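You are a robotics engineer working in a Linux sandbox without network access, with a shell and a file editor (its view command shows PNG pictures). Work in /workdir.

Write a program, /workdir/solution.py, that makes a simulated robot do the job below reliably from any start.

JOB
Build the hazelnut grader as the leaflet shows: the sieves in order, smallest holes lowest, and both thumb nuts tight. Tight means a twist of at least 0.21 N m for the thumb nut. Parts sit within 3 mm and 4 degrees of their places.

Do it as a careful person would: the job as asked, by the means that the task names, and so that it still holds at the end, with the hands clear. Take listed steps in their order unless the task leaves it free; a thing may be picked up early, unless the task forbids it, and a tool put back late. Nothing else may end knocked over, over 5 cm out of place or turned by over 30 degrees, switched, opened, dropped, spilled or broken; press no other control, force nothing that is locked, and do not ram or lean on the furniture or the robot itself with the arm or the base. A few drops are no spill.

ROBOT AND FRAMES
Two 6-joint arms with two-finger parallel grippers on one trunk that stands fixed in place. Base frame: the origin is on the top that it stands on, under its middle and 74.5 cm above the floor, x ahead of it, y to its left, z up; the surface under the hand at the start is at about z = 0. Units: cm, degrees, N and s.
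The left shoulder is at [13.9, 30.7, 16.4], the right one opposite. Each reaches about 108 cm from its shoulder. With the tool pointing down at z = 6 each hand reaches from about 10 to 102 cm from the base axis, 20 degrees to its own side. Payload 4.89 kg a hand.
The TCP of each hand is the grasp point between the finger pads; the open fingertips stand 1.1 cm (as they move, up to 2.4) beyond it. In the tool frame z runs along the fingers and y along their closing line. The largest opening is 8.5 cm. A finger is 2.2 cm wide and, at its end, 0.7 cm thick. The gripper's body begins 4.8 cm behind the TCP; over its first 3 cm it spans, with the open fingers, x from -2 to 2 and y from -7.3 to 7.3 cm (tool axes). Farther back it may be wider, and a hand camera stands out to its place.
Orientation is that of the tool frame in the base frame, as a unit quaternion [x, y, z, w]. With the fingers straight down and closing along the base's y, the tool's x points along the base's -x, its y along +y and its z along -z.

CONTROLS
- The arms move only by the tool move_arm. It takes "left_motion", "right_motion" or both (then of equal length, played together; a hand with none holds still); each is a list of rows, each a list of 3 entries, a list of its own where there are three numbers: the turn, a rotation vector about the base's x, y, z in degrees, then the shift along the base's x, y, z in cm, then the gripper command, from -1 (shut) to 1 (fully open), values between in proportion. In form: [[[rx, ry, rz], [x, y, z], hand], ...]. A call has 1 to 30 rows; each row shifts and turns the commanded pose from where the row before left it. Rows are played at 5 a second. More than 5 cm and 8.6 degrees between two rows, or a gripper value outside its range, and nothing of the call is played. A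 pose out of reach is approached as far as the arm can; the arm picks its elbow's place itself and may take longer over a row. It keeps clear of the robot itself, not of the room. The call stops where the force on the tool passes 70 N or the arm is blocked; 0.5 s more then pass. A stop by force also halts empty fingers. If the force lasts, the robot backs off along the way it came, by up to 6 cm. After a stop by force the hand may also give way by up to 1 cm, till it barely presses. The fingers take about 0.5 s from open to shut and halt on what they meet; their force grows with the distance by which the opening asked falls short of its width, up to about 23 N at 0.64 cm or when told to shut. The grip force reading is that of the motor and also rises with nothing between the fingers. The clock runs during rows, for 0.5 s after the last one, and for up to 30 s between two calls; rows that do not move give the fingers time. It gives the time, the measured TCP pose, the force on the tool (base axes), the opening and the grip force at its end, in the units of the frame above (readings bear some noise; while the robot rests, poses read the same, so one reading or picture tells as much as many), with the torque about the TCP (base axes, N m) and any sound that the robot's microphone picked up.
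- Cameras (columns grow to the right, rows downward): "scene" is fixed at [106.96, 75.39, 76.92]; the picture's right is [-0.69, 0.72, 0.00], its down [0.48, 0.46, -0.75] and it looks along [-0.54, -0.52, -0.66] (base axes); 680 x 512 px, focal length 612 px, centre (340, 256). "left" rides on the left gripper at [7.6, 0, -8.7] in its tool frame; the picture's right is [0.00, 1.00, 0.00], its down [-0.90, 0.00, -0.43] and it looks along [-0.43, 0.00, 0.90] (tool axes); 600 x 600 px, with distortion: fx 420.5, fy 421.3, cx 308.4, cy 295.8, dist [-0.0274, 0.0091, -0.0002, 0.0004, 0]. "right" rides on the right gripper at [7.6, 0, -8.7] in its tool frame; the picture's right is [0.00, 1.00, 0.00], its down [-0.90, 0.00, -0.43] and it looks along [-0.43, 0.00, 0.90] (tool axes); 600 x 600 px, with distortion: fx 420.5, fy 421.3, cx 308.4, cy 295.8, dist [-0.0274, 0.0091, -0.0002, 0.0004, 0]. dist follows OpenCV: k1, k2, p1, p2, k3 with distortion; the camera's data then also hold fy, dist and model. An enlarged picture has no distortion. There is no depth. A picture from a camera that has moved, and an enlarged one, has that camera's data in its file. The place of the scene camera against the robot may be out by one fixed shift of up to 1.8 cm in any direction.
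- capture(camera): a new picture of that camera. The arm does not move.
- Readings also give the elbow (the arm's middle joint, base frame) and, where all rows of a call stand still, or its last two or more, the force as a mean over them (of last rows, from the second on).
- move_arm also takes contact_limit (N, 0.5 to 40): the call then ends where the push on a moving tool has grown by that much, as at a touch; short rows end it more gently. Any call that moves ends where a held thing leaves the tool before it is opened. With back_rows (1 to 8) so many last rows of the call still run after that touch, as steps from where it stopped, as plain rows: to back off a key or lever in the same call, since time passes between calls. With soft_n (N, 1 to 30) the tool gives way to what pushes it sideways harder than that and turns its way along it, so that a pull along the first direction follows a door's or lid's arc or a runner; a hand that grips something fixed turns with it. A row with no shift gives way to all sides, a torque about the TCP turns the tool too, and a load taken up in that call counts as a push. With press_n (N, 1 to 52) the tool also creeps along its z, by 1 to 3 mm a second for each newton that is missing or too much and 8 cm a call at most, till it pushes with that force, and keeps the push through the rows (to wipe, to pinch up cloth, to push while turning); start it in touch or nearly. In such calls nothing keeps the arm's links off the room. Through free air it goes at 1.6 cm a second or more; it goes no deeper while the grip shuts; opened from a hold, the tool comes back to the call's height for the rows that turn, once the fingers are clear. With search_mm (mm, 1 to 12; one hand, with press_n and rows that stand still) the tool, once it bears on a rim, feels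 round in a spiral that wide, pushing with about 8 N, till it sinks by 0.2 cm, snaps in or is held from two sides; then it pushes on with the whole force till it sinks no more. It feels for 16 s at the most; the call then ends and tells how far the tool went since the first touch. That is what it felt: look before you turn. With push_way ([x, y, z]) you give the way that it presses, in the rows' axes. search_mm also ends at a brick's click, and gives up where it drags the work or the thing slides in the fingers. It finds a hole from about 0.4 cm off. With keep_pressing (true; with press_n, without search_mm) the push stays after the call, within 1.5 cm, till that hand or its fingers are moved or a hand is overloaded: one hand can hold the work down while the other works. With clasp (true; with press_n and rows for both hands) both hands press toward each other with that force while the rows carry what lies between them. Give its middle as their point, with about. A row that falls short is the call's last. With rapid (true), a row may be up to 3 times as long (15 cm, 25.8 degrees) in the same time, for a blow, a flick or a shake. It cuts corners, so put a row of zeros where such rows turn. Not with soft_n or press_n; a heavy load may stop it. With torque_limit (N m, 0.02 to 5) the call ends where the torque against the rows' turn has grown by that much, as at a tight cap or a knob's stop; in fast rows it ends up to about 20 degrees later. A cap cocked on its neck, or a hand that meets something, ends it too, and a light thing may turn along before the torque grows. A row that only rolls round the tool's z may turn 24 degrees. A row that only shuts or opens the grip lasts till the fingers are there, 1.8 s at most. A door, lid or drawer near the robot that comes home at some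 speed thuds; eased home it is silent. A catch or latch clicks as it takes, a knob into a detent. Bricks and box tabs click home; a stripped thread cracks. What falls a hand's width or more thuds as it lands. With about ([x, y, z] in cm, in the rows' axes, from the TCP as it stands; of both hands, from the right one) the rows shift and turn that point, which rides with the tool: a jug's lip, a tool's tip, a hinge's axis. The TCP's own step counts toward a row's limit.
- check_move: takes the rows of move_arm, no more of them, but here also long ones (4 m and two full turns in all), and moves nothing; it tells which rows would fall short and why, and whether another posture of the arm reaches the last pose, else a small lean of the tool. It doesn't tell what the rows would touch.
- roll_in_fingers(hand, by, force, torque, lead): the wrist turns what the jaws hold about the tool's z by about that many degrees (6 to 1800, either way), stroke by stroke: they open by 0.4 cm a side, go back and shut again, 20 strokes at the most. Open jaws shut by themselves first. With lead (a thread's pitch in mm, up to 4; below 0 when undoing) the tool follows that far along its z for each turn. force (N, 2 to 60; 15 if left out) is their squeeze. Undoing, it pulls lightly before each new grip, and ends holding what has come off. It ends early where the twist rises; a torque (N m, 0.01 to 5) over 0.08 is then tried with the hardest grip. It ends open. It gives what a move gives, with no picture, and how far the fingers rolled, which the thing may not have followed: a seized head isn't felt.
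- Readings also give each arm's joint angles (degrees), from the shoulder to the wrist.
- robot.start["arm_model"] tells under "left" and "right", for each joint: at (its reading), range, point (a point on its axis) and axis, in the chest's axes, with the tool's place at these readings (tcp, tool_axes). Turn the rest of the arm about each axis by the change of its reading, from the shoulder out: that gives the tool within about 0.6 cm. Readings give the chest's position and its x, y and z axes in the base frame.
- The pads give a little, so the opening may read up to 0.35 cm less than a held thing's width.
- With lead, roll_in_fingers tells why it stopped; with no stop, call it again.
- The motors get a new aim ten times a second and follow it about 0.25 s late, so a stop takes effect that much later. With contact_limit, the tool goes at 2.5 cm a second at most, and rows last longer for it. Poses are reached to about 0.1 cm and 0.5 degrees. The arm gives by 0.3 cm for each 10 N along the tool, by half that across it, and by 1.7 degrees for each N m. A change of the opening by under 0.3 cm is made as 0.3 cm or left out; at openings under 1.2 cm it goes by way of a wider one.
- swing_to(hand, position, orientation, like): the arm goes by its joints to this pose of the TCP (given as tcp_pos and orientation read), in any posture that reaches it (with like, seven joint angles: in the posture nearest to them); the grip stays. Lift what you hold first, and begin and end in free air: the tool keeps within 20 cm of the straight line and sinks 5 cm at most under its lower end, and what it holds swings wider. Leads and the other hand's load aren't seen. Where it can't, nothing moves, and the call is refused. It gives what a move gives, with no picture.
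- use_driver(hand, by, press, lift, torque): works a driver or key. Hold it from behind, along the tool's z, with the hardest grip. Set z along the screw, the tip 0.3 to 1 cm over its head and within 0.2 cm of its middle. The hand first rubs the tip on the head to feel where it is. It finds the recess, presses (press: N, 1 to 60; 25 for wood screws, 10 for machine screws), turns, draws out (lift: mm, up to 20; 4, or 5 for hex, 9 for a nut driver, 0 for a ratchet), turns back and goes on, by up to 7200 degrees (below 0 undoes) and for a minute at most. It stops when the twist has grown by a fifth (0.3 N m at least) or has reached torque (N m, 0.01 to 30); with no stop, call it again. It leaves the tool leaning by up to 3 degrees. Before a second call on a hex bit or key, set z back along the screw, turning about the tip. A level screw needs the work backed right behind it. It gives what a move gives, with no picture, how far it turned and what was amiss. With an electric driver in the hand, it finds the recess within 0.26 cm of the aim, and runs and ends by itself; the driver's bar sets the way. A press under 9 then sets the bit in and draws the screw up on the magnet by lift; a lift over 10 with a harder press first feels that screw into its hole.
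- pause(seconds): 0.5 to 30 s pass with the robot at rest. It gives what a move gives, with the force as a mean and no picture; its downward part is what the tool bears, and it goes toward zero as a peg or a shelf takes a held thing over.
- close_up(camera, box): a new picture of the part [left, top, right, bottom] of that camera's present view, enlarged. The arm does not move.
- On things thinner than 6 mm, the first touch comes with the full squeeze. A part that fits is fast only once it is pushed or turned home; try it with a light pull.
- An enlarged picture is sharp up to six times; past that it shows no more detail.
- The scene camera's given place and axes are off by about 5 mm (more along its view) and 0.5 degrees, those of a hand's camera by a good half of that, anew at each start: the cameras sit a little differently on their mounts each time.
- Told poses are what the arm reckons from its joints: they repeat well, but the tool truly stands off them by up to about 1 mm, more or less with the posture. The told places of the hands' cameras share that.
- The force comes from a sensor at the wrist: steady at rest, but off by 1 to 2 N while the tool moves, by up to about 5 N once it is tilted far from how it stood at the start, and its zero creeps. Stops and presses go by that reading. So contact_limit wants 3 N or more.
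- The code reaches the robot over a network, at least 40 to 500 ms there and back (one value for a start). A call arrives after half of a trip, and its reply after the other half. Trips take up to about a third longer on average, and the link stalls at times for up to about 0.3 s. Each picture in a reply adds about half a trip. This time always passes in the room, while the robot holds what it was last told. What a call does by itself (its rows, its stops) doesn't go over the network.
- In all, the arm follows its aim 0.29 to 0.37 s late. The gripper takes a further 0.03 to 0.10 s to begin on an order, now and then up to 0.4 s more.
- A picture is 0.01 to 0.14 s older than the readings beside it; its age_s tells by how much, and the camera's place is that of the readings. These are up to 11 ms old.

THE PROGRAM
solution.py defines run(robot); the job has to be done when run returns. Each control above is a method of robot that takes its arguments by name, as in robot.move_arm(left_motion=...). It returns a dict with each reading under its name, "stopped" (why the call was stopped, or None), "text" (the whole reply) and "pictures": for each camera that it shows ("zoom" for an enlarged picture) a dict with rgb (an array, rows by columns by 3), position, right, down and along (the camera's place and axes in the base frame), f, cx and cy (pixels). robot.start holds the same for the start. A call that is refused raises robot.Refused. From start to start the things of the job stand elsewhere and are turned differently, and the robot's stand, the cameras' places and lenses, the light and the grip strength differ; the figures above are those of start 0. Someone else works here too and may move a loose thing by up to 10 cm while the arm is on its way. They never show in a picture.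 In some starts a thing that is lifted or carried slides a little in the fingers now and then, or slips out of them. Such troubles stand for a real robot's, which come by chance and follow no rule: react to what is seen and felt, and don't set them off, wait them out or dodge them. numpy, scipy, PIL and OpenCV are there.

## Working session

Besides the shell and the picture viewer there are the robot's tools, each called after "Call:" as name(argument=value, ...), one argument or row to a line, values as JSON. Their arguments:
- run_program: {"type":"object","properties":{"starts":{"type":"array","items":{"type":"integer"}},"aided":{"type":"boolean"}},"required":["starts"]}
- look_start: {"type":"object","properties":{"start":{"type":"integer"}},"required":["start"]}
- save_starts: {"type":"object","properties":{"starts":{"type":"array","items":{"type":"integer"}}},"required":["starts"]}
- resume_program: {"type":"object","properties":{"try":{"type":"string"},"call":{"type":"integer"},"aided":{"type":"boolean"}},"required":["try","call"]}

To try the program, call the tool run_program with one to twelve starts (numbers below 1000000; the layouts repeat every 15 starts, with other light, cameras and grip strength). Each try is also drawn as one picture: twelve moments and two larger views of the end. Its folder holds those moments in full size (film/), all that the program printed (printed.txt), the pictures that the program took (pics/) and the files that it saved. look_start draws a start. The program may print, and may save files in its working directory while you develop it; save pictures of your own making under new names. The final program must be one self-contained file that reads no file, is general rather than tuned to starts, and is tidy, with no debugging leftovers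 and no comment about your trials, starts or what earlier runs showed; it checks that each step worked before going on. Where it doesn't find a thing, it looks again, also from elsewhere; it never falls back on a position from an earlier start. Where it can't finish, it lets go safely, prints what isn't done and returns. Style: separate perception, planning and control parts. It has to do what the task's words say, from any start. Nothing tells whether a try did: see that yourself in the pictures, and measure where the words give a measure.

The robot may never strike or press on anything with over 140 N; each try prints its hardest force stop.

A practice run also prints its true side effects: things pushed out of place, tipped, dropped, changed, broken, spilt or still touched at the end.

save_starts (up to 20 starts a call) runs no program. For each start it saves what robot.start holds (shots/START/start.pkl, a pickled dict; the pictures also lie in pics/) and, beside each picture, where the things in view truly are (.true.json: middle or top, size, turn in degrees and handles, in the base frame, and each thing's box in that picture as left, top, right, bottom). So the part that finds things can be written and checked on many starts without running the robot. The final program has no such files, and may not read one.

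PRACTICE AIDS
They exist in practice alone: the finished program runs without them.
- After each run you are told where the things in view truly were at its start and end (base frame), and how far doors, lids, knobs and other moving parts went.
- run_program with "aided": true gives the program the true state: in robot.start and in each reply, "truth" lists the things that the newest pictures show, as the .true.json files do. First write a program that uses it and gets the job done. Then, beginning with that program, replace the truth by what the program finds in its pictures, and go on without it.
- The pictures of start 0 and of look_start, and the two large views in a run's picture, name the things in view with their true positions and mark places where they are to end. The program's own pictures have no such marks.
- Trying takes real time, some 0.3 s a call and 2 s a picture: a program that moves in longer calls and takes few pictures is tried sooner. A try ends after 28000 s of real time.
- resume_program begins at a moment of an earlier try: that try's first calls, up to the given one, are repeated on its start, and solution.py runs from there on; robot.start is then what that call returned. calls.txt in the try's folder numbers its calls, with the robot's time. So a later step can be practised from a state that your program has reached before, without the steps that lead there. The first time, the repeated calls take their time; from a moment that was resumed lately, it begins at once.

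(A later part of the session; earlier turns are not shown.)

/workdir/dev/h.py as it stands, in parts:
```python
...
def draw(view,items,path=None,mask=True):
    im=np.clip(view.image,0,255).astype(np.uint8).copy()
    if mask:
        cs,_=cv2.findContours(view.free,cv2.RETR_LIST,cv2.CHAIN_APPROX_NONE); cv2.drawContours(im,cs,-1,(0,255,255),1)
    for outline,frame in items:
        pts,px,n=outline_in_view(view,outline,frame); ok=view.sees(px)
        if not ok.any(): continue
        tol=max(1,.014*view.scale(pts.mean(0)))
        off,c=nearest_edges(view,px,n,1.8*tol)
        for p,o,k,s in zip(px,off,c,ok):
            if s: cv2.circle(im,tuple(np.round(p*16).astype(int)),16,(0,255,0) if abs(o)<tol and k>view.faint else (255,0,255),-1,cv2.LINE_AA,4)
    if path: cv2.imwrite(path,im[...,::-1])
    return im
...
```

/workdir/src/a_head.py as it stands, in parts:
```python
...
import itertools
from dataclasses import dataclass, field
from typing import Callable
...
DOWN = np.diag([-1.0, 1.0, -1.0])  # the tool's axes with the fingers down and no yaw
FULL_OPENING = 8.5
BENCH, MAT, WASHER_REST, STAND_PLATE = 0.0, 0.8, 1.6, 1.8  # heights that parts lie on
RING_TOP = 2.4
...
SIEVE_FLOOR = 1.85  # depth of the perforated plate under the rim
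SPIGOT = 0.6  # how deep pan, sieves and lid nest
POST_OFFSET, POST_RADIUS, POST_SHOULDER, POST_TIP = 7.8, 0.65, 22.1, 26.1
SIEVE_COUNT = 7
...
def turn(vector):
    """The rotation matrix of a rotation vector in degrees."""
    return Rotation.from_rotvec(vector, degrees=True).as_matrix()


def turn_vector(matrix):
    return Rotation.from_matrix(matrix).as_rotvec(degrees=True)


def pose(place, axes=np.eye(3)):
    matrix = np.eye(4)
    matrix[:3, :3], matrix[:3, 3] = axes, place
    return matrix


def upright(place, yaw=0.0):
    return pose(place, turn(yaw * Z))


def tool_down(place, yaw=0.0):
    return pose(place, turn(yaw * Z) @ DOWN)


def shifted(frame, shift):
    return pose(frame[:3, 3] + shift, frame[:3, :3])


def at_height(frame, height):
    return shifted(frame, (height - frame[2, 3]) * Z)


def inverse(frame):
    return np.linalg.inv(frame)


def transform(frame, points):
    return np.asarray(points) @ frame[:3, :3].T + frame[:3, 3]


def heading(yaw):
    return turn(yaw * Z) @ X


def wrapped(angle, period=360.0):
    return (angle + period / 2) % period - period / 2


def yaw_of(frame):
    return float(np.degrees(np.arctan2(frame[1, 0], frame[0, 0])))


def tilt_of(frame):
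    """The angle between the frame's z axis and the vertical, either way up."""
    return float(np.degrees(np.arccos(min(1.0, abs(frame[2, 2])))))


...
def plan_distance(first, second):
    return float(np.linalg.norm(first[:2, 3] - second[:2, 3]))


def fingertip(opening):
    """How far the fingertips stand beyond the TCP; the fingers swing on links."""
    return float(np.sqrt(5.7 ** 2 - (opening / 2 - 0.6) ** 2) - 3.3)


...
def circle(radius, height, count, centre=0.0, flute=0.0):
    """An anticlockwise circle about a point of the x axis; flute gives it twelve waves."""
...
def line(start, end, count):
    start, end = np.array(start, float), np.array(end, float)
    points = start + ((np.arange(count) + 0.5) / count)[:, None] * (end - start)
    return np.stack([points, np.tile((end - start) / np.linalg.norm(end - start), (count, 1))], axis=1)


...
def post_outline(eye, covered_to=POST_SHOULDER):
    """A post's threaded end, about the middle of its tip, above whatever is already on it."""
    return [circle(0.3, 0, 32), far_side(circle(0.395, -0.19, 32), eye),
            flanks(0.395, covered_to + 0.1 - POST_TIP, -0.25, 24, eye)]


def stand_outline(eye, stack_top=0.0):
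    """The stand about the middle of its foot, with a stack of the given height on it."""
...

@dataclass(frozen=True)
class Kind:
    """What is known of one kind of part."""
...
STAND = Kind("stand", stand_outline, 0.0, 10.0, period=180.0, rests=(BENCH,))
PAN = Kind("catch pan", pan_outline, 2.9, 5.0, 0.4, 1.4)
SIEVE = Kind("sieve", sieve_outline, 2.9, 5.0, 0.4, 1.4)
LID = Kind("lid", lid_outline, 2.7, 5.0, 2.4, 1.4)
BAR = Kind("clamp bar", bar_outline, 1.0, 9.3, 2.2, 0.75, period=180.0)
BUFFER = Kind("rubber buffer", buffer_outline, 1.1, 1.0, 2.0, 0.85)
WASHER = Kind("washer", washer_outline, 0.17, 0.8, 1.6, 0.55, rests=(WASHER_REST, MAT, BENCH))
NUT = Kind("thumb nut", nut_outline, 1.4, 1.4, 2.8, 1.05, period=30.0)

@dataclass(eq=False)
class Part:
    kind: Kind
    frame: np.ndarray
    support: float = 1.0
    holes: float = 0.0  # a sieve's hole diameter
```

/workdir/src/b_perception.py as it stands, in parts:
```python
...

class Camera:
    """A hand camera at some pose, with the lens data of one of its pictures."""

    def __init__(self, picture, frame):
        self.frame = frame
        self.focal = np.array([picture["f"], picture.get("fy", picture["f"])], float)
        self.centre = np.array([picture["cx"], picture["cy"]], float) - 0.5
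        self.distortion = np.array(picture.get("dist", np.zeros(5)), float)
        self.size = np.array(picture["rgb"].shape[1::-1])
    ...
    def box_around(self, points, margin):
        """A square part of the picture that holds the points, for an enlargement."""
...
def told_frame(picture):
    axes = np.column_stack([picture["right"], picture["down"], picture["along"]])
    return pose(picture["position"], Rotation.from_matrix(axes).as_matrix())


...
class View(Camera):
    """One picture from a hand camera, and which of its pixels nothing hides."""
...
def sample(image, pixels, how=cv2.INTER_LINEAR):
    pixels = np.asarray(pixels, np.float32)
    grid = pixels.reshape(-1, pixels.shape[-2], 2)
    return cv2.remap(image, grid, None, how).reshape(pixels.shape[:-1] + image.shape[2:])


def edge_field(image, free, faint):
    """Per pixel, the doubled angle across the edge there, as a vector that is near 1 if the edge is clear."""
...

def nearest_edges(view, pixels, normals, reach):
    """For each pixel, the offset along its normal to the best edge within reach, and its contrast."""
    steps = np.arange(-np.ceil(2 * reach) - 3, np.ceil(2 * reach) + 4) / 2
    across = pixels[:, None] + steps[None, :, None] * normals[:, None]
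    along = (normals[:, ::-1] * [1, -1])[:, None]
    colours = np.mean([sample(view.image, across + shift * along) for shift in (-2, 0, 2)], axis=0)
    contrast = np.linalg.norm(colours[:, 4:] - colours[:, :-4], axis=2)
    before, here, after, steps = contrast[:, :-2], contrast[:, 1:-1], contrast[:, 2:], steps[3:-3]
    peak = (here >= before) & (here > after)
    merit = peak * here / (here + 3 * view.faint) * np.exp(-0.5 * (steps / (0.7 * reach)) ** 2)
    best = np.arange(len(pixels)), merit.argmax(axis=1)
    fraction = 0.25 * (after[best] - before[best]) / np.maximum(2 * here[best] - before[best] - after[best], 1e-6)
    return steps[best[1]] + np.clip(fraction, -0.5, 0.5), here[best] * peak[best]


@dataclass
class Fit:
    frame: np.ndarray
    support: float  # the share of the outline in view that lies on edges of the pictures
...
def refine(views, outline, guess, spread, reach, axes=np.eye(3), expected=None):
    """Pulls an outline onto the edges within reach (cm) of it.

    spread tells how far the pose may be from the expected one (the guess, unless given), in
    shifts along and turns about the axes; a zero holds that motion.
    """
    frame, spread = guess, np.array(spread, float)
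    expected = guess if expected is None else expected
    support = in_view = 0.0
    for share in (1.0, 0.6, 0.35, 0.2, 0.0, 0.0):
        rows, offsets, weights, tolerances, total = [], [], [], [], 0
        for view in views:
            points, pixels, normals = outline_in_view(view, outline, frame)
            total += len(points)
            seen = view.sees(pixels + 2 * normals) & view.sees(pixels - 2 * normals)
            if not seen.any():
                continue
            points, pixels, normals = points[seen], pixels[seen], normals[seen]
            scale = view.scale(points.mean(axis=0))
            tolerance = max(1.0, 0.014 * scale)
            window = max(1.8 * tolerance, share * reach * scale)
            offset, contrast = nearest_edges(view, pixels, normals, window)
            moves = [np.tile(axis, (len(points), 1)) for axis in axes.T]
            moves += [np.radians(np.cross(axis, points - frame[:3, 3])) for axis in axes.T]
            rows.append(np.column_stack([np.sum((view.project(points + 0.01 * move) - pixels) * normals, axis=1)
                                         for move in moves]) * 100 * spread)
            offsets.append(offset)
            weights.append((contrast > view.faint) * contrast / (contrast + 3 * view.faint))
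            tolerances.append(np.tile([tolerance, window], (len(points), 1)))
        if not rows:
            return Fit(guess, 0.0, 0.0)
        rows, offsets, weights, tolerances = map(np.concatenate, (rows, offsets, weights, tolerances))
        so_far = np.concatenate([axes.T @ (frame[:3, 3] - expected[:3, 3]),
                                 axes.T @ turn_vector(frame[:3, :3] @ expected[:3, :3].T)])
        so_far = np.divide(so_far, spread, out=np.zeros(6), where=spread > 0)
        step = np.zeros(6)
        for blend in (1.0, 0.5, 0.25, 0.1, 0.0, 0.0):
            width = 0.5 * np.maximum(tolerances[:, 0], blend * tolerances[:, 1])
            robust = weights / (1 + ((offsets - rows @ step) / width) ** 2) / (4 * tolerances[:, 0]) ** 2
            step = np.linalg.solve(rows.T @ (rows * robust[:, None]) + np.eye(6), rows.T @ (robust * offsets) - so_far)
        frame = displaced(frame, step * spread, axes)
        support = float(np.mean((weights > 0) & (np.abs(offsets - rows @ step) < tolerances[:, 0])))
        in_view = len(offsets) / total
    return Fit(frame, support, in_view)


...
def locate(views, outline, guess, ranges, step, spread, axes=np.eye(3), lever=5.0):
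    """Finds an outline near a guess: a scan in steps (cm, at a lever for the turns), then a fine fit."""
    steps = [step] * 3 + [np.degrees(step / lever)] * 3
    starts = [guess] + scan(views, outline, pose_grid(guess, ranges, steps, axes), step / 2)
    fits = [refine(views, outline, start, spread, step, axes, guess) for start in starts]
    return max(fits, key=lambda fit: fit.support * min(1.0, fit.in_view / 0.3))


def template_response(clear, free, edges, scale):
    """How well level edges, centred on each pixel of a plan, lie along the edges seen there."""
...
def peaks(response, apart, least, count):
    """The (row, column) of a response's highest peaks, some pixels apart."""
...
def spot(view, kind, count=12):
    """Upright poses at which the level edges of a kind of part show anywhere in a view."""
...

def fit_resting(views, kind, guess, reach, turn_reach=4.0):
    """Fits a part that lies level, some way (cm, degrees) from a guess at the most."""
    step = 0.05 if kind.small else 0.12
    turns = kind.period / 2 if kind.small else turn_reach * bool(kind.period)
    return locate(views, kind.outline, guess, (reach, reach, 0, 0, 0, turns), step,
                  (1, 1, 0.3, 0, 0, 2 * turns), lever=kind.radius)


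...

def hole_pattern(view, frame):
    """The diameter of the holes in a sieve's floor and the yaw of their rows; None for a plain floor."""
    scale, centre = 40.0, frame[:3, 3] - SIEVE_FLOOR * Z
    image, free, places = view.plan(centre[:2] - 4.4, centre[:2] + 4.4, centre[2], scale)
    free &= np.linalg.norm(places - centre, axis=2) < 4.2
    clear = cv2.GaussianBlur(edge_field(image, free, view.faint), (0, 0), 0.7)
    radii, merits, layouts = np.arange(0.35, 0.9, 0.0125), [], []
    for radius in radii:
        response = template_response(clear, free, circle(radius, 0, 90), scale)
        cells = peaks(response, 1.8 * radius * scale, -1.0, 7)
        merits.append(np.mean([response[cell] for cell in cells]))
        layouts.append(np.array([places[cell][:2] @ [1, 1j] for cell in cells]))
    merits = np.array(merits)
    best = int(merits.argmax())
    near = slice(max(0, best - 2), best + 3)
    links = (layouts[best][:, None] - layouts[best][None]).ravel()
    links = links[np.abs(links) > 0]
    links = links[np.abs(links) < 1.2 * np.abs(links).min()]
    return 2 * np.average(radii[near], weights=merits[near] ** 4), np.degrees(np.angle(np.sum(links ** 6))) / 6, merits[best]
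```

```bash
cd /workdir && python - <<'E'
p='src/b_perception.py'; s=open(p).read()
a=s.index('def nearest_edges'); b=s.index('@dataclass\nclass Fit')
s=s[:a]+'''def nearest_edges(view, pixels, normals, reach):
    """For each pixel, the best edge within reach along its normal: the offset, the contrast across
    the outline and the contrast along it."""
    steps = np.arange(-np.ceil(2 * reach) - 3, np.ceil(2 * reach) + 4) / 2
    across = pixels[:, None] + steps[None, :, None] * normals[:, None]
    along = (normals[:, ::-1] * [1, -1])[:, None]
    colours = np.array([sample(view.image, across + shift * along) for shift in (-2, 0, 2)])
    contrast = np.linalg.norm((colours[:, :, 4:] - colours[:, :, :-4]).mean(axis=0), axis=2)
    lengthwise = np.linalg.norm(colours[2, :, 3:-3] - colours[0, :, 3:-3], axis=2) / 2
    before, here, after, steps = contrast[:, :-2], contrast[:, 1:-1], contrast[:, 2:], steps[3:-3]
    peak = (here >= before) & (here > after)
    merit = peak * here / (here + 3 * view.faint) * np.exp(-0.5 * (steps / (0.7 * reach)) ** 2)
    best = np.arange(len(pixels)), merit.argmax(axis=1)
    fraction = 0.25 * (after[best] - before[best]) / np.maximum(2 * here[best] - before[best] - after[best], 1e-6)
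    return steps[best[1]] + np.clip(fraction, -0.5, 0.5), here[best] * peak[best], lengthwise[best]


'''+s[b:]
s=s.replace("rows, offsets, weights, tolerances, total = [], [], [], [], 0","rows, offsets, weights, aligned, tolerances, total = [], [], [], [], [], 0")
s=s.replace("offset, contrast = nearest_edges(view, pixels, normals, window)","offset, contrast, lengthwise = nearest_edges(view, pixels, normals, window)")
s=s.replace("            tolerances.append(np.tile","            aligned.append((contrast > view.faint) & (lengthwise < 0.35 * contrast))\n            tolerances.append(np.tile")
s=s.replace("rows, offsets, weights, tolerances = map(np.concatenate, (rows, offsets, weights, tolerances))","rows, offsets, weights, aligned, tolerances = map(np.concatenate, (rows, offsets, weights, aligned, tolerances))")
s=s.replace("np.mean((weights > 0) & (np.abs","np.mean(aligned & (np.abs")
a=s.index('def fit_resting')
s=s[:a]+'''def fit_level(views, kind, guess, reach, turns=4.0, lift=0.3):
    """Fits a part that lies level, at most a reach (cm) and some turns (degrees) from a guess."""
    step = max(0.05 if kind.small else 0.1, reach / 14)
    turns = kind.period / 2 if kind.small else turns * bool(kind.period)
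    return locate(views, kind.outline, guess, (reach, reach, 0, 0, 0, turns), step,
                  (1, 1, lift, 0, 0, 2 * turns), lever=kind.radius)


def fit_resting(view, kind, guess, reach):
    """Fits a part on each surface that it may lie on, along the line of sight to a guess."""
    ray = guess[:3, 3] - view.place
    fits = []
    for rest in kind.rests:
        top = rest + kind.height
        fit = fit_level([view], kind, shifted(guess, ray * (top - guess[2, 3]) / ray[2]), reach)
        if abs(fit.frame[2, 3] - top) < 0.8 and fit.in_view > 0.6:
            fits.append(fit)
    return max(fits, key=lambda fit: fit.support, default=Fit(guess, 0.0, 0.0))


def hole_pattern(view, frame):
    """The diameter of the holes in a sieve's floor and the yaw of their rows; None for a plain floor."""
    scale, centre = 40.0, frame[:3, 3] - SIEVE_FLOOR * Z
    image, free, places = view.plan(centre[:2] - 4.4, centre[:2] + 4.4, centre[2], scale)
    free &= np.linalg.norm(places - centre, axis=2) < 4.2
    clear = cv2.GaussianBlur(edge_field(image, free, view.faint), (0, 0), 0.7)
    radii, merits, layouts = np.arange(0.35, 0.9, 0.0125), [], []
    for radius in radii:
        response = template_response(clear, free, circle(radius, 0, 90), scale)
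        cells = peaks(response, 1.8 * radius * scale, -1.0, 7)
        merits.append(np.mean([response[cell] for cell in cells]))
        layouts.append(np.array([places[cell][:2] @ [1, 1j] for cell in cells]))
    best = int(np.argmax(merits))
    if merits[best] < 0.3:
        return None
    near = slice(max(0, best - 2), best + 3)
    links = (layouts[best][:, None] - layouts[best][None]).ravel()
    links = links[np.abs(links) > 0]
    links = links[np.abs(links) < 1.2 * np.abs(links).min()]
    return (float(2 * np.average(radii[near], weights=np.power(merits[near], 4))),
            float(np.degrees(np.angle(np.sum(links ** 6))) / 6))


def identify(view, kinds, guess):
    """The part, of one of some kinds, that a close view shows near a guess; None if there is none."""
    parts = []
    for kind in kinds:
        fit = fit_resting(view, kind, guess, 0.5 if kind.small else 0.8 if kind.period else 2.6)
        part = Part(kind, fit.frame, fit.support)
        if part.support > CLEARLY_SEEN and kind in (PAN, SIEVE):
            pattern = hole_pattern(view, part.frame)
            if (pattern is None) != (kind is PAN):
                continue
            if pattern:
                part.holes, part.frame = pattern[0], upright(part.frame[:3, 3], pattern[1])
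        parts.append(part)
    return max((part for part in parts if part.support > CLEARLY_SEEN), key=lambda part: part.support, default=None)


def rest_direction(views, washer):
    """A washer's pose with its x axis along the block that it lies on."""
    return locate(views, washer_rest_outline, washer, (0, 0, 0, 0, 0, 90), 0.06, (0, 0, 0, 0, 0, 90), lever=1.8).frame


def fit_held(view, kind, held):
    """Where a part is in the fingers, given where it was (both in the tool frame).

    Between the pads it can only slide along them and pivot about the closing line.
    """
    was, axes = view.tool @ held, view.tool[:3, :3]
    step = 0.05 if kind.small else 0.1
    still = refine([view], kind.outline, was, (0.1, 0.1, 0, 0, 0, 0), step, axes)
    moved = locate([view], kind.outline, was, (0.7, 0, 0.8, 0, 14, 0), step, (0.5, 0.05, 0.5, 0.5, 10, 0.5), axes,
                   lever=kind.radius)
    fit = moved if moved.support > still.support + 0.08 else still
    return Fit(inverse(view.tool) @ fit.frame, fit.support, fit.in_view)


def camera_correction(sightings, height):
    """How a camera truly sits against its told place, and the worst miss that this leaves (cm).

    Each sighting holds the told pose of the camera and, in its frame, one fixed point at a known height.
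    """
    def misses(values):
        correction = pose(values[:3], turn(values[3:6]))
        out = []
        for camera, seen in sightings:
            miss = transform(inverse(camera @ correction), values[6:]) - seen
            distance = np.linalg.norm(seen)
            along = miss @ seen / distance
            out += [*((miss - along * seen / distance) / (0.01 + 0.0007 * distance)), along / (0.004 * distance)]
        return np.array([*out, *(values[:6] / 0.4), (values[8] - height) / 0.03])

    solved = least_squares(misses, [0, 0, 0, 0, 0, 0, *transform(*sightings[0])])
    return pose(solved.x[:3], turn(solved.x[3:6])), float(np.abs(solved.fun[:4 * len(sightings)]).max())
'''
s=s.replace("class Camera:","CLEARLY_SEEN = 0.55  # the support that proves a part where none was expected\nSEEN = 0.35  # the support that confirms a part where it was expected\n\n\nclass Camera:",1)
open(p,'w').write(s)
E
sed -i 's/off,c=nearest_edges(view,px,n,1.8\*tol)/off,c,lw=nearest_edges(view,px,n,1.8*tol); c=c*(lw<.35*c)/' dev/h.py
cat > src/c_planning.py <<'E'


# ======================================================================================
# Planning: the order of the build, grips, viewpoints and paths
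# ======================================================================================

SHOULDERS = {"left": np.array([6.0, 42.0]), "right": np.array([6.0, -42.0])}  # the arms' first axes
TRANSIT_HEIGHT = 33.0  # at this height of the TCP every load clears the posts
SURVEY_HEIGHT = 38.0
PARKING = {"left": (42.0, 56.0, SURVEY_HEIGHT), "right": (42.0, -30.0, SURVEY_HEIGHT)}
STATIONS = [(44, 15), (44, 46), (44, -16), (50, 66), (50, -38), (54, 30), (54, 0), (37, 32), (37, -2)]
YAW_LIMIT = 100.0
STEREO_STEP = 4.5  # how far the hand steps to either side for two views of a small thing


@dataclass(frozen=True)
class Step:
    """One part of the leaflet, with the height of its top once it is in place."""
    kind: Kind
    top: float
    post: int = 0  # the end of the stand's x axis that it goes on; 0 for the middle

    @property
    def nests(self):
        return self.kind in (PAN, SIEVE, LID)

    @property
    def entry(self):
        """How far above its place the part first meets what takes it."""
        return SPIGOT if self.nests else POST_TIP - self.top + self.kind.height

    def seat(self, stand):
        return upright(at_height(stand, 0.0)[:3, 3] + self.post * POST_OFFSET * stand[:3, 0] + self.top * Z,
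                       yaw_of(stand))


def leaflet_steps():
    steps, top = [], RING_TOP
    for kind in [PAN] + [SIEVE] * SIEVE_COUNT + [LID]:
        top += kind.height - SPIGOT
        steps.append(Step(kind, top))
    top += BAR.height
    steps.append(Step(BAR, top))
    for kind in (BUFFER, WASHER, NUT):
        top += kind.height
        steps += [Step(kind, top, -1), Step(kind, top, 1)]
    return steps


def tool_yaw(tool):
    return yaw_of(tool @ pose(np.zeros(3), DOWN))


def open_width(kind):
    """The opening with which the fingers come down around a part."""
    return kind.grip_width + 1.8


def columns(stand, stack_top, parts):
    """What stands on the bench, as upright cylinders: rows of x, y, radius and top."""
    rows = [(*transform(stand, offset * X)[:2], radius, top) for offset, radius, top in
            [(-POST_OFFSET, POST_RADIUS, POST_TIP), (POST_OFFSET, POST_RADIUS, POST_TIP), (0, 5.0, stack_top)]]
    for part in parts:
        offsets, radius = (np.linspace(-8.1, 8.1, 10), 1.4) if part.kind is BAR else ([0.0], part.kind.radius)
        rows += [(*transform(part.frame, offset * X)[:2], radius, part.frame[2, 3]) for offset in offsets]
    return np.array(rows)


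def hand_spheres(side, tool, opening):
    """Spheres that cover the fingers, the hand, its camera and the wrist: rows of x, y, z and radius."""
    tip, inner = fingertip(opening), opening / 2
    finger = [(0.6, inner + 0.45, tip - 0.5, 0.55), (-0.6, inner + 0.45, tip - 0.5, 0.55),
              (0, inner + 0.6, tip - 1.6, 1.2), (0, inner + 1.0, tip - 4.0, 1.8), (0, 3.2 + inner / 2, -5.5, 2.6)]
    spheres = np.array([(x, sign * y, z, radius) for x, y, z, radius in finger for sign in (-1, 1)]
                       + [(0, 0, -9, 4.8), (0, 0, -14, 4.8), (0, 0, -19, 4.8), (8.3, 0, -10.3, 3.4), (-4, 0, -9, 3.6)])
    spheres[:, :3] = transform(tool, spheres[:, :3])
    wrist = transform(tool, -24.2 * Z)
    reach = wrist[:2] - SHOULDERS[side]
    outward = np.sign(SHOULDERS[side][1])
    bearing = np.degrees(np.arctan2(reach[1], reach[0]) + outward * np.arcsin(min(1.0, 13.3 / np.linalg.norm(reach))))
    links = [(*(wrist - back * heading(bearing) + aside * heading(bearing + 90 * outward)), 5.5)
             for back, aside in ((0, 0), (5, 0), (10, 0), (10, 6), (10, 12.7))]
    return np.vstack([spheres, links])


def clearance(side, tool, opening, obstacles):
    """How far the hand stays from the obstacles and from the leaflet, which leans back behind the work."""
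    spheres = hand_spheres(side, tool, opening)
    beside = np.linalg.norm(spheres[:, None, :2] - obstacles[:, :2], axis=2) - obstacles[:, 2]
    above = spheres[:, None, 2] - obstacles[:, 3]
    gaps = np.hypot(np.maximum(beside, 0), np.maximum(above, 0)).min(axis=1)
    before_leaflet = np.maximum(0.94 * (spheres[:, 0] - 29.0) + 0.35 * spheres[:, 2], spheres[:, 1] - 10.0)
    return float(np.min(np.minimum(gaps, before_leaflet) - spheres[:, 3]))


def grip_choices(part):
    """Tool poses, in a part's frame, that hold it: pan and sieves by the wall, the others by the middle."""
    kind = part.kind
    depth = min(kind.grip_depth, kind.height) if kind is WASHER and part.frame[2, 3] < WASHER_REST - 0.3 else kind.grip_depth
    lift = (fingertip(kind.grip_width) - depth) * Z
    if kind in (PAN, SIEVE):
        return [tool_down(4.88 * heading(bearing) + lift, bearing + quarter)
                for bearing in range(0, 360, 10) for quarter in (-90, 90)]
    return [tool_down(lift, yaw) for yaw in range(0, 360, 180 if kind in (BAR, WASHER) else 15)]


def seat_yaws(part, seat):
    """The yaws that a part may have in its place; sieves keep their labels in one line."""
    if part.kind is SIEVE:
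        return [yaw_of(part.frame) + wrapped(yaw_of(seat) - yaw_of(part.frame), 60.0)]
    return yaw_of(seat) + np.arange(0, 360, 180 if part.kind is BAR else 15)


def merit(side, tool, kind, obstacles):
    """Room around the hand counts first, a straight wrist second."""
    yaw = abs(tool_yaw(tool))
    if yaw > YAW_LIMIT:
        return -np.inf
    return min(clearance(side, tool, open_width(kind), obstacles), 1.5) - 0.002 * yaw


def plan_grip(side, part, seat, obstacles):
    """The grip on a part and its yaw in its place that leave most room at both ends; None without room."""
    options = []
    for grip in grip_choices(part):
        taking = merit(side, part.frame @ grip, part.kind, obstacles)
        if taking > -0.3:
            placing, yaw = max((merit(side, upright(seat[:3, 3], yaw) @ grip, part.kind, obstacles[:2]), yaw)
                               for yaw in seat_yaws(part, seat))
            options.append((min(taking, placing) + 0.3 * max(taking, placing), placing, yaw, grip))
    _, placing, yaw, grip = max(options, key=lambda option: option[0], default=(0, -np.inf, 0, None))
    return (grip, yaw) if placing > -0.3 else None


def raised_clear(side, tools, opening, obstacles):
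    """Some tool poses, raised together until the hand has room at each."""
    while min(clearance(side, tool, opening, obstacles) for tool in tools) < 1.0 and tools[0][2, 3] < TRANSIT_HEIGHT:
        tools = [shifted(tool, Z) for tool in tools]
    return tools


def stereo_poses(tool):
    return [shifted(tool, aside * tool[:3, 1]) for aside in (-STEREO_STEP, STEREO_STEP)]


def calibration_poses(place):
    """Views of one thing from two heights and with the hand rolled both ways."""
    return [tool_down((place[0] + ahead, place[1], height), yaw) for ahead, height, yaw in
            ((8, TRANSIT_HEIGHT, 90), (0, 12, 90), (0, 12, 0), (0, 12, -90), (8, TRANSIT_HEIGHT, -90))]


def route(start, end, height=TRANSIT_HEIGHT):
    """Waypoints that go straight up, across above the posts and straight down."""
    if plan_distance(start, end) < 1.0 and abs(tool_yaw(start) - tool_yaw(end)) < 5:
        return [end]
    return [at_height(start, max(height, start[2, 3])), at_height(end, max(height, end[2, 3])), end]


def motion_rows(start, end, pace):
    """Turns and shifts of equal size between two poses. The yaw never goes round by the back."""
    yaws = tool_yaw(start), tool_yaw(end)
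    leans = [turn(-yaw * Z) @ frame[:3, :3] for yaw, frame in zip(yaws, (start, end))]
    spin, lean, shift = yaws[1] - yaws[0], turn_vector(leans[1] @ leans[0].T), end[:3, 3] - start[:3, 3]
    if np.hypot(spin, np.linalg.norm(lean)) < 0.4:  # finer than the arm follows
        spin, lean = 0.0, np.zeros(3)
    count = int(np.ceil(max(np.linalg.norm(shift) / pace, (abs(spin) + np.linalg.norm(lean)) / 8.0)))
    axes = [turn((yaws[0] + share * spin) * Z) @ turn(share * lean) @ leans[0] for share in np.linspace(0, 1, count + 1)]
    return [(turn_vector(after @ before.T), shift / count) for before, after in zip(axes, axes[1:])]
E
cat > src/d_control.py <<'E'


# ======================================================================================
# Control: the arms, and the build with its checks
# ======================================================================================

STILL = (np.zeros(3), np.zeros(3))
TOUCH = 4.0  # the force that ends a careful move
ATTEMPTS = 6


class Setback(Exception):
    """A step went wrong in a way that another attempt may mend."""


class Arm:
    """One arm with its gripper and its camera."""

    def __init__(self, robot, side):
        self.robot, self.side = robot, side
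        self.note(robot.start)
        self.lens = robot.start["pictures"][side]
        self.told_mount = self.mount = inverse(self.tool) @ told_frame(self.lens)
        self.asked_opening = FULL_OPENING
        self.load = None  # the part that is held, with its frame in the tool's

    def note(self, reply):
        self.tool = pose(reply[f"{self.side}_tcp_pos"], Rotation.from_quat(reply[f"{self.side}_orientation"]).as_matrix())
        self.opening = reply[f"{self.side}_grip_width"]
        self.force = np.array(reply[f"{self.side}_wrist_force"])
        return reply

    def play(self, rows, **options):
        """Plays rows of turn and shift; tells why the arm stopped early, if it did."""
        hand = float(np.clip(2 * self.asked_opening / FULL_OPENING - 1, -1, 1))
        rows = [[spin.tolist(), shift.tolist(), hand] for spin, shift in rows]
        for first in range(0, len(rows), 30):
            reply = self.note(self.robot.move_arm(**{f"{self.side}_motion": rows[first:first + 30]}, **options))
            self.check_load()
            if reply["stopped"]:
                return reply["stopped"]
        return None

    def check_load(self):
        if self.load and self.opening < 0.5 * self.load.kind.grip_width:
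            name, self.load = self.load.kind.name, None
            raise Setback(f"the {name} slipped out of the fingers")

    def move(self, *waypoints, pace=4.0):
        """Goes through some poses in free air and comes to rest at the last."""
        rows = []
        for start, end in zip((self.tool, *waypoints), waypoints):
            leg = motion_rows(start, end, pace)
            rows += leg + [STILL] * bool(leg)
        stopped = self.play(rows + [STILL] * 2)
        if stopped or np.linalg.norm(self.tool[:3, 3] - waypoints[-1][:3, 3]) > 0.6:
            raise Setback(f"the {self.side} arm fell short: {stopped or 'out of reach'}")

    def travel(self, target):
        self.move(*route(self.tool, target), pace=3.0 if self.load else 4.5)

    def feel(self, target, pace=0.15, limit=TOUCH):
        """Goes slowly toward a pose; tells whether a touch ended the move."""
        return bool(self.play(motion_rows(self.tool, target, pace) + [STILL], contact_limit=limit))

    def rise(self, height=TRANSIT_HEIGHT):
        if self.tool[2, 3] < height - 0.5:
            self.move(at_height(self.tool, height), pace=3.0)

    def grip(self, opening):
        if opening != self.asked_opening:
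            self.asked_opening = opening
            self.play([STILL] * 3)

    def release(self):
        kind, self.load = self.load.kind, None
        self.grip(open_width(kind))

    def holding_at(self, frame):
        """The tool pose that brings the load to a pose."""
        return frame @ inverse(self.load.frame)

    def look(self, points=None, margin=0.0):
        """A picture of the whole view, or an enlarged one of some points and a margin (cm) around them."""
        if points is None:
            return self.view(self.robot.capture(camera=self.side)["pictures"][self.side])
        return self.look_into(Camera(self.lens, self.tool @ self.mount).box_around(np.atleast_2d(points), margin))

    def look_into(self, box):
        return self.view(self.robot.close_up(camera=self.side, box=box)["pictures"]["zoom"])

    def look_at(self, kind, frame, margin):
        return self.look(transform(frame, np.concatenate(kind.outline(1000 * Z))[:, 0]), margin)

    def view(self, picture):
        return View(picture, told_frame(picture) @ inverse(self.told_mount), self.mount, self.opening)


class Builder:
    """Keeps track of the kit and takes it through the leaflet's steps."""

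    def __init__(self, robot):
        self.arms = {side: Arm(robot, side) for side in SHOULDERS}
        self.stand = None
        self.loose = []
        self.done, self.to_do = [], leaflet_steps()

    # ---------------------------------------------------------------- the state of the build

    @property
    def stack_top(self):
        return max((step.top for step in self.done if step.nests), default=0.0)

    def obstacles(self, but=None):
        return columns(self.stand, self.stack_top, [part for part in self.loose if part is not but])

    def missing(self, kind):
        return sum(step.kind is kind for step in self.to_do) - sum(part.kind is kind for part in self.loose)

    def arm_for(self, place):
        """The arm on a place's side of the stand; the other one makes way."""
        border = 0.0 if self.stand is None else self.stand[1, 3] - 4.0
        side, other = ("left", "right") if place[1] > border else ("right", "left")
        self.park(self.arms[other])
        return self.arms[side]

    def park(self, arm):
        parking = tool_down(PARKING[arm.side])
        if plan_distance(arm.tool, parking) > 16.0:
            arm.travel(parking)

    # ---------------------------------------------------------------- looking

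    def stations(self):
        """Takes a camera to one place above the bench after another."""
        for place in STATIONS:
            arm = self.arm_for(place)
            arm.rise()
            arm.grip(FULL_OPENING)
            arm.travel(tool_down((*place, SURVEY_HEIGHT)))
            yield arm

    def find_stand(self):
        for arm in self.stations():
            view = arm.look()
            for guess in spot(view, STAND, 3):
                fit = fit_level([view], STAND, guess, 0.8)
                if fit.support > CLEARLY_SEEN and fit.in_view > 0.6:
                    self.stand = fit.frame
                    return
        raise Setback("the stand is nowhere to be seen")

    def survey(self, kinds):
        """Finds anew all the loose parts of some kinds."""
        self.loose = [part for part in self.loose if part.kind not in kinds]
        for arm in self.stations():
            boxes = ([[left, top, left + 240, top + 240] for top in (0, 170) for left in (0, 180, 360)]
                     if kinds[0].small else [[0, 0, 600, 600]])
            for box in boxes:
                self.examine(arm, arm.look_into(box), kinds)
                if all(self.missing(kind) <= 0 for kind in kinds):
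                    return
        raise Setback("not found: " + ", ".join(kind.name for kind in kinds if self.missing(kind) > 0))

    def examine(self, arm, view, kinds):
        """Takes a close look at each thing in a view that may be a part not yet known."""
        guesses = [(fit.support, kind, fit.frame) for kind in kinds if self.missing(kind) > 0
                   for fit in likely_parts(view, kind)]
        for _, kind, guess in sorted(guesses, key=lambda entry: -entry[0]):
            known = [(part.frame, min(part.kind.radius, kind.radius)) for part in self.loose] + [(self.stand, 4.0)]
            if abs(guess[1, 3] - arm.tool[1, 3]) < 20 and all(plan_distance(guess, frame) > apart for frame, apart in known):
                part = identify(arm.look_at(kind, guess, 1.0 if kind.small else 2.0), kinds, guess)
                if part:
                    self.loose.append(part)

    def calibrate(self, arm):
        """Finds how a camera sits on its hand, from several views of one sieve."""
        def room(part):
            poses = calibration_poses(part.frame[:3, 3])
            return (min(5.0, *(clearance(arm.side, tool, FULL_OPENING, self.obstacles()) for tool in poses))
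                    - 0.2 * abs(part.frame[1, 3] - SHOULDERS[arm.side][1]))

        sieve = max((part for part in self.loose if part.kind is SIEVE), key=room)
        self.park(self.arms["left" if arm.side == "right" else "right"])
        arm.grip(FULL_OPENING)
        arm.mount, sightings = arm.told_mount, []
        for tool in calibration_poses(sieve.frame[:3, 3]):
            if tool[2, 3] == TRANSIT_HEIGHT or arm.tool[2, 3] > TRANSIT_HEIGHT - 1:
                arm.travel(tool)
            else:
                arm.move(tool)
            view = arm.look_at(SIEVE, sieve.frame, 1.5)
            fit = fit_level([view], SIEVE, sieve.frame, 1.3, lift=1.0)
            if fit.support < SEEN:
                raise Setback("a sieve is no longer where it was")
            sightings.append((view.frame, transform(inverse(view.frame), fit.frame[:3, 3])))
        correction, worst = camera_correction(sightings, MAT + SIEVE.height)
        if worst > 4.0:
            raise Setback("the views of a sieve disagree")
        arm.mount = arm.told_mount @ correction

    def stereo(self, arm, tool, point, margin):
        """Two enlarged views of a point, from either side of a tool pose."""
        views = []
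        for each in raised_clear(arm.side, stereo_poses(tool), arm.opening, self.obstacles()):
            if views:
                arm.move(each)
            else:
                arm.travel(each)
            views.append(arm.look(point, margin))
        return views

    def find_post(self, arm, post, yaw):
        """The middle of a post's tip."""
        covered_to = max([POST_SHOULDER] + [step.top for step in self.done if step.kind is BAR or step.post == post])
        guess = upright(transform(at_height(self.stand, 0.0), (post * POST_OFFSET, 0, POST_TIP)))
        views = self.stereo(arm, tool_down(guess[:3, 3] + 6.5 * Z, yaw), guess[:3, 3] - 0.8 * Z, 2.0)
        fit = locate(views, lambda eye: post_outline(eye, covered_to), guess, (0.6, 0.6, 0.2, 0, 0, 0), 0.05,
                     (1, 1, 0.3, 0, 0, 0))
        if fit.support < SEEN:
            raise Setback("a post can't be made out")
        return fit.frame[:3, 3]

    def find_stand_again(self, view):
        kind = replace(STAND, outline=lambda eye: stand_outline(eye, self.stack_top))
        fit = fit_level([view], kind, at_height(self.stand, 0.0), 0.8, 3.0, 0.1)
        if fit.support < SEEN:
            raise Setback("the stand is no longer where it was")
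        self.stand = fit.frame

    def find_nest(self, arm, step, seat):
        """The place of the next part in the stack: on the stand's axis, as near as the rim below lets it."""
        tool = arm.holding_at(seat)
        arm.travel(pose(at_height(seat, TRANSIT_HEIGHT)[:3, 3] - 5.0 * tool[:3, 0], tool[:3, :3]))
        view = arm.look()
        self.find_stand_again(view)
        place = step.seat(self.stand)[:3, 3]
        if self.done:
            below = self.done[-1]
            rim = fit_level([view], below.kind, below.seat(self.stand), 0.4, lift=0.1)
            if rim.support < SEEN:
                raise Setback("the top of the stack can't be made out")
            stray = (rim.frame[:3, 3] - place) * [1, 1, 0]
            place = place + stray * max(0.0, 1 - 0.06 / max(np.linalg.norm(stray), 1e-6))
        return upright(place, yaw_of(seat))

    def measure(self, arm, part, grip):
        """Looks at a part from just above it and corrects its pose."""
        kind = part.kind
        hover = shifted(part.frame @ grip, (5.0 if kind.small else 9.0) * Z)
        if kind.small:
            views = self.stereo(arm, hover, part.frame[:3, 3], 2.2)
        else:
            arm.travel(hover)
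            views = [arm.look_at(kind, part.frame, 1.0)]
        fit = fit_level(views, kind, part.frame, 0.7 if kind.small else 1.2)
        if fit.support < SEEN:
            raise Setback(f"the {kind.name} is no longer where it was")
        part.frame = rest_direction(views, fit.frame) if kind is WASHER else fit.frame

    def see_load(self, arm):
        """Corrects the pose of the part in the fingers."""
        load = arm.load
        fit = fit_held(arm.look_at(load.kind, arm.tool @ load.frame, 0.9), load.kind, load.frame)
        if fit.support < SEEN:
            raise Setback(f"the {load.kind.name} can't be made out in the fingers")
        load.frame = fit.frame

    # ---------------------------------------------------------------- handling

    def next_part(self, kind):
        """The loose part to take next: of the sieves the one with the smallest holes."""
        if self.missing(kind) > 0:
            self.survey(next(group for group in GROUPS if kind in group))
        return min((part for part in self.loose if part.kind is kind), key=lambda part: (part.holes, -part.support))

    def choose_grip(self, arm, part, step):
        plan = plan_grip(arm.side, part, step.seat(self.stand), self.obstacles(but=part))
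        if plan is None:
            raise Setback(f"there is no room for the fingers at the {part.kind.name}")
        return plan

    def take(self, arm, part, step):
        """Grips a part; gives the yaw that it is to have in its place."""
        kind = part.kind
        arm.rise()
        arm.grip(open_width(kind))
        grip, yaw = self.choose_grip(arm, part, step)
        self.measure(arm, part, grip)
        if kind.small:
            grip, yaw = self.choose_grip(arm, part, step)
        tool = part.frame @ grip
        arm.move(at_height(tool, arm.tool[2, 3]), shifted(tool, (kind.grip_depth + 2.0) * Z))
        arm.move(shifted(tool, (kind.grip_depth + 0.7) * Z), pace=0.5)
        if arm.feel(tool, 0.3) and arm.tool[2, 3] - tool[2, 3] > 0.3:
            raise Setback(f"the fingers met something at the {kind.name}")
        arm.grip(0.0)
        if not -0.45 < arm.opening - kind.grip_width < 0.25 or arm.opening < 0.5 * kind.grip_width:
            raise Setback(f"the fingers missed the {kind.name}")
        held = inverse(arm.tool) @ part.frame
        held[1, 3] = inverse(grip)[1, 3]
        arm.load = Part(kind, held)
        self.loose.remove(part)
        arm.move(shifted(arm.tool, 2.0 * Z), pace=0.6)
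        self.see_load(arm)
        return yaw

    def bring_over(self, arm, step, seat):
        """Brings the load to just above where it enters its place."""
        arm.move(*route(arm.tool, arm.holding_at(shifted(seat, (step.entry + 1.6) * Z))), pace=3.0)
        self.see_load(arm)
        for gap in (0.9, 0.35):
            arm.move(arm.holding_at(shifted(seat, (step.entry + gap) * Z)), pace=0.4)

    def set_down(self, arm, step, seat):
        self.bring_over(arm, step, seat)
        short = max(0.0, step.kind.grip_depth - step.kind.height)
        arm.feel(arm.holding_at(shifted(seat, (short - 0.25) * Z)))
        print("   height over seat", round((arm.tool @ arm.load.frame)[2, 3] - seat[2, 3], 2), arm.force)
        arm.release()

    def inspect(self, arm, step, seat):
        arm.move(shifted(arm.tool, 9.0 * Z if step.nests else 6 * Z), pace=2.0)
        view = arm.look_at(step.kind, seat, 1.0)
        turns = 3.0 * (step.kind is BAR)
        fit = locate([view], step.kind.outline, seat, (0.5, 0.5, 0.5, 0, 0, 0), 0.1, (0.5, 0.5, 0.5, 5, 5, turns))
        print("   placed", np.round(fit.frame[:3, 3] - seat[:3, 3], 2), round(tilt_of(fit.frame), 1), round(fit.support, 2))

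    def install(self, step):
        part = self.next_part(step.kind)
        arm = self.arm_for(part.frame[:3, 3])
        if step.kind is BAR:
            tips = [self.find_post(arm, post, 0.0) for post in (-1, 1)]
            across = tips[1] - tips[0]
            self.stand = upright(np.mean(tips, axis=0) - POST_TIP * Z, np.degrees(np.arctan2(across[1], across[0])))
        yaw = self.take(arm, part, step)
        seat = upright(step.seat(self.stand)[:3, 3], yaw)
        if step.nests:
            seat = self.find_nest(arm, step, seat)
        elif step.post:
            seat = upright(self.find_post(arm, step.post, tool_yaw(arm.holding_at(seat))) + (step.top - POST_TIP) * Z, yaw)
        if step.kind is NUT:
            self.bring_over(arm, step, seat)
            raise SystemExit
        self.set_down(arm, step, seat)
        self.inspect(arm, step, seat)

    def retry(self, action):
        for attempt in range(ATTEMPTS):
            try:
                return action()
            except Setback as setback:
                print(f"Setback: {setback}.")
                if attempt == ATTEMPTS - 1 or any(arm.load for arm in self.arms.values()):
                    raise
                for arm in self.arms.values():
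                    arm.grip(max(arm.asked_opening, arm.opening + 1.0) if arm.asked_opening == 0 else arm.asked_opening)
                    arm.rise()
                self.loose = []

    def prepare(self):
        for arm in self.arms.values():
            arm.rise(SURVEY_HEIGHT)
        self.retry(self.find_stand)
        for arm in self.arms.values():
            self.retry(lambda: (self.next_part(SIEVE), self.calibrate(arm)))

    def advance(self):
        self.retry(lambda: self.install(self.to_do[0]))
        self.done.append(self.to_do.pop(0))


def run(robot):
    builder = Builder(robot)
    builder.prepare()
    while builder.to_do:
        builder.advance()
E
python - <<'E'
p='/workdir/src/a_head.py'; s=open(p).read()
s=s.replace("from dataclasses import dataclass, field","from dataclasses import dataclass, replace")
s=s.replace("\n\n\n@dataclass(eq=False)\nclass Part","\nGROUPS = ((SIEVE, PAN, LID), (BAR,), (BUFFER, WASHER, NUT))  # kinds that are looked for together\n\n\n@dataclass(eq=False)\nclass Part")
open(p,'w').write(s)
p='/workdir/src/b_perception.py'; s=open(p).read()
s=s.replace("def hole_pattern(",'''def likely_parts(view, kind):
    """Rough fits of the things in a wide view that may be parts of a kind."""
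    reach = 0.4 if kind.small or kind.period else 2.6
    fits = [fit_level([view], kind, guess, reach) for guess in spot(view, kind, 4 if kind.small or kind.period else 10)]
    return [fit for fit in fits if fit.support > SEEN and fit.in_view > 0.6]


def hole_pattern(''')
open(p,'w').write(s)
E
cat > dev/wrap.py <<'E'


# ---- dev wrapper ----
import pickle as _pk, os as _os, time as _tm, traceback as _tb, sys as _sys
DEV = dict(stop_after=None, state=None, hook=None)
class _Rec:
    def __init__(s, r):
        s._r = r; s.Refused = r.Refused; s.start = r.start; s.log = [('start', {}, s._strip(r.start))]; s.t = r.start.get('t'); s.truth = r.start.get('truth')
    def _strip(s, rep):
        d = dict(rep); d['pictures'] = {k: {**v, 'rgb': cv2.imencode('.png', v['rgb'])[1]} for k, v in rep.get('pictures', {}).items() if k != 'scene'}
        return d
    def __getattr__(s, name):
        def f(**k):
            rep = getattr(s._r, name)(**k); s.log.append((name, k, s._strip(rep))); s.t = rep.get('t', s.t)
            if rep.get('stopped') and 'as much as was asked' not in rep['stopped']: print('   stop', len(s.log) - 1, name, rep['stopped'][:150])
            return rep
        return f
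    def save(s): _pk.dump(s.log, open('rec.pkl', 'wb'))
def _state(b):
    P = lambda p: p and (p.kind.name, p.frame, p.support, p.holes)
    return dict(stand=b.stand, loose=[P(p) for p in b.loose], done=len(b.done),
                arms={k: (a.told_mount, a.mount, a.asked_opening, P(a.load), {**a.lens, 'rgb': np.zeros((600, 600, 0))}, a.tool, a.opening) for k, a in b.arms.items()})
def _restore(robot, st):
    K = {k.name: k for g in GROUPS for k in g}; P = lambda p: p and Part(K[p[0]], *p[1:])
    robot.start = dict(robot.start); robot.start['pictures'] = {k: v[4] for k, v in st['arms'].items()}
    if 'left_tcp_pos' not in robot.start: robot.start.update({k: v for k, v in robot.pause(seconds=.5).items() if k != 'pictures'})
    b = Builder(robot); b.stand = st['stand']; b.loose = [P(p) for p in st['loose']]
    for _ in range(st['done']): b.done.append(b.to_do.pop(0))
    for k, v in st['arms'].items():
        a = b.arms[k]; a.told_mount, a.mount, a.asked_opening = v[:3]; a.load = P(v[3])
    return b
def _mark(b, rec, name):
    _pk.dump(_state(b), open(f'state_{name}.pkl', 'wb')); print(f'== {name} call {len(rec.log) - 1} t {rec.t}')
def run(robot):
    rec = _Rec(robot); b = None
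    try:
        if DEV['state']:
            b = _restore(rec, _pk.loads(DEV['state'])); rec.log[0] = ('start', {'state': DEV['state']}, rec._strip(rec.start))
        else:
            b = Builder(rec); b.prepare(); _mark(b, rec, 0)
            print([(p.kind.name[-3:], round(p.holes, 2), round(p.support, 2)) for p in b.loose])
        if DEV['hook']: DEV['hook'](b, rec)
        else:
            while b.to_do and len(b.done) != DEV['stop_after']:
                b.advance(); _mark(b, rec, len(b.done))
            if not b.to_do: b.finish(); _mark(b, rec, 'end')
    except BaseException:
        print(_tb.format_exc()[-900:])
        if b: _mark(b, rec, 'x')
    finally:
        rec.save()
E
cat > dev/build.py <<'E'
# usage: build.py [final] [stop=N] [state=path] [hook=file]
import sys,glob
src=''.join(open(f).read() for f in sorted(glob.glob('/workdir/src/[a-e]_*.py')))
a=dict(x.split('=') if '=' in x else (x,1) for x in sys.argv[1:])
if 'final' not in a:
    src+=open('/workdir/dev/wrap.py').read()
    if 'stop' in a: src+=f"DEV['stop_after']={a['stop']}\n"
    if 'state' in a: src+=f"DEV['state']={open(a['state'],'rb').read()!r}\n"
    if 'hook' in a: src+=open(a['hook']).read()+"\nDEV['hook']=hook\n"
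compile(src,'solution.py','exec'); open('/workdir/solution.py','w').write(src); print(len(src.splitlines()),'lines')
E
python dev/build.py stop=3; cat > dev/t6.py <<'E'
from h import *
stand=upright((45.9,15.5,0),90); steps=leaflet_steps()
L=[(PAN,60.4,-4.4),(SIEVE,38.4,-5.2),(SIEVE,50.9,33.5),(SIEVE,61.2,-26.4),(SIEVE,37.9,47),(SIEVE,39.2,-27.2),(SIEVE,49.8,-15.8),(SIEVE,50.9,47),(LID,37.9,33.5),(BAR,42.9,58),(BUFFER,56.4,58),(BUFFER,62.4,58),(WASHER,62.9,46.5),(WASHER,62.9,51),(NUT,61.9,31.5),(NUT,61.9,38.5)]
parts=[Part(k,upright((x,y,k.rests[0]+k.height),30 if k is SIEVE else 0)) for k,x,y in L]
top=0
for i,(st,p) in enumerate(zip(steps,parts)):
    side='left' if p.frame[1,3]>12 else 'right'; ob=columns(stand,top,parts[i+1:]); t=time.time()
    g,yaw=plan_grip(side,p,st.seat(stand),ob); a=p.frame@g; b=upright(st.seat(stand)[:3,3],yaw)@g
    print(p.kind.name,round(st.top,2),side,(a[:3,3]-p.frame[:3,3]).round(1),round(tool_yaw(a)),'cl %.1f'%clearance(side,a,open_width(p.kind),ob),b[:3,3].round(1),round(tool_yaw(b)),'cl %.1f'%clearance(side,b,open_width(p.kind),ob[:2]),'%.1fs'%(time.time()-t))
    if st.nests: top=st.top
E
cd dev; python t6.py
```

```text
1256 lines
catch pan 4.7 right [-0.8 -4.8  1. ] -10 cl 4.2 [41.  15.1  5.7] -85 cl 1.4 0.1s
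sieve 7.0 right [-4.8  0.8  1. ] 80 cl 1.4 [41.1 16.3  8. ] 80 cl 0.8 0.0s
sieve 9.3 left [4.9 0.  1. ] -90 cl 2.7 [50.8 15.5 10.3] -90 cl 0.9 0.0s
sieve 11.6 right [-4.8 -0.8  1. ] -80 cl 6.3 [41.1 14.7 12.6] -80 cl 0.8 0.0s
sieve 13.9 left [-4.8 -0.8  1. ] -80 cl 7.0 [41.1 14.7 14.9] -80 cl 0.8 0.0s
sieve 16.2 right [ 4.9 -0.   1. ] -90 cl 5.6 [50.8 15.5 17.2] -90 cl 1.1 0.0s
sieve 18.5 right [-4.9  0.   1. ] 90 cl 10.6 [41.  15.5 19.5] 90 cl 2.2 0.0s
sieve 20.8 left [ 3.1 -3.7  1. ] 40 cl 5.2 [49.  11.8 21.8] 40 cl 1.7 0.0s
lid 22.9 left [0. 0. 1.] 0 cl 6.7 [45.9 15.5 23.9] 0 cl 1.8 0.0s
clamp bar 23.9 left [0.  0.  1.6] 0 cl 9.9 [45.9 15.5 25.5] -90 cl 5.4 0.0s
rubber buffer 25.0 left [0.  0.  1.5] 0 cl 4.3 [45.9  7.7 26.5] 0 cl 0.6 0.0s
rubber buffer 25.0 left [0.  0.  1.5] 0 cl 2.7 [45.9 23.3 26.5] 0 cl 0.7 0.0s
washer 25.17 left [0.  0.  1.8] 0 cl 0.6 [45.9  7.7 27. ] 0 cl 0.5 0.0s
washer 25.17 left [0.  0.  1.8] 0 cl 7.2 [45.9 23.3 27. ] 0 cl 0.5 0.0s
thumb nut 26.57 left [0.  0.  1.3] 0 cl 1.6 [45.9  7.7 27.9] 0 cl 1.4 0.0s
thumb nut 26.57 left [0.  0.  1.3] 0 cl 8.7 [45.9 23.3 27.9] 0 cl 1.4 0.0s
```

```bash
cd /workdir && python dev/build.py stop=14
```

```text
1256 lines
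```

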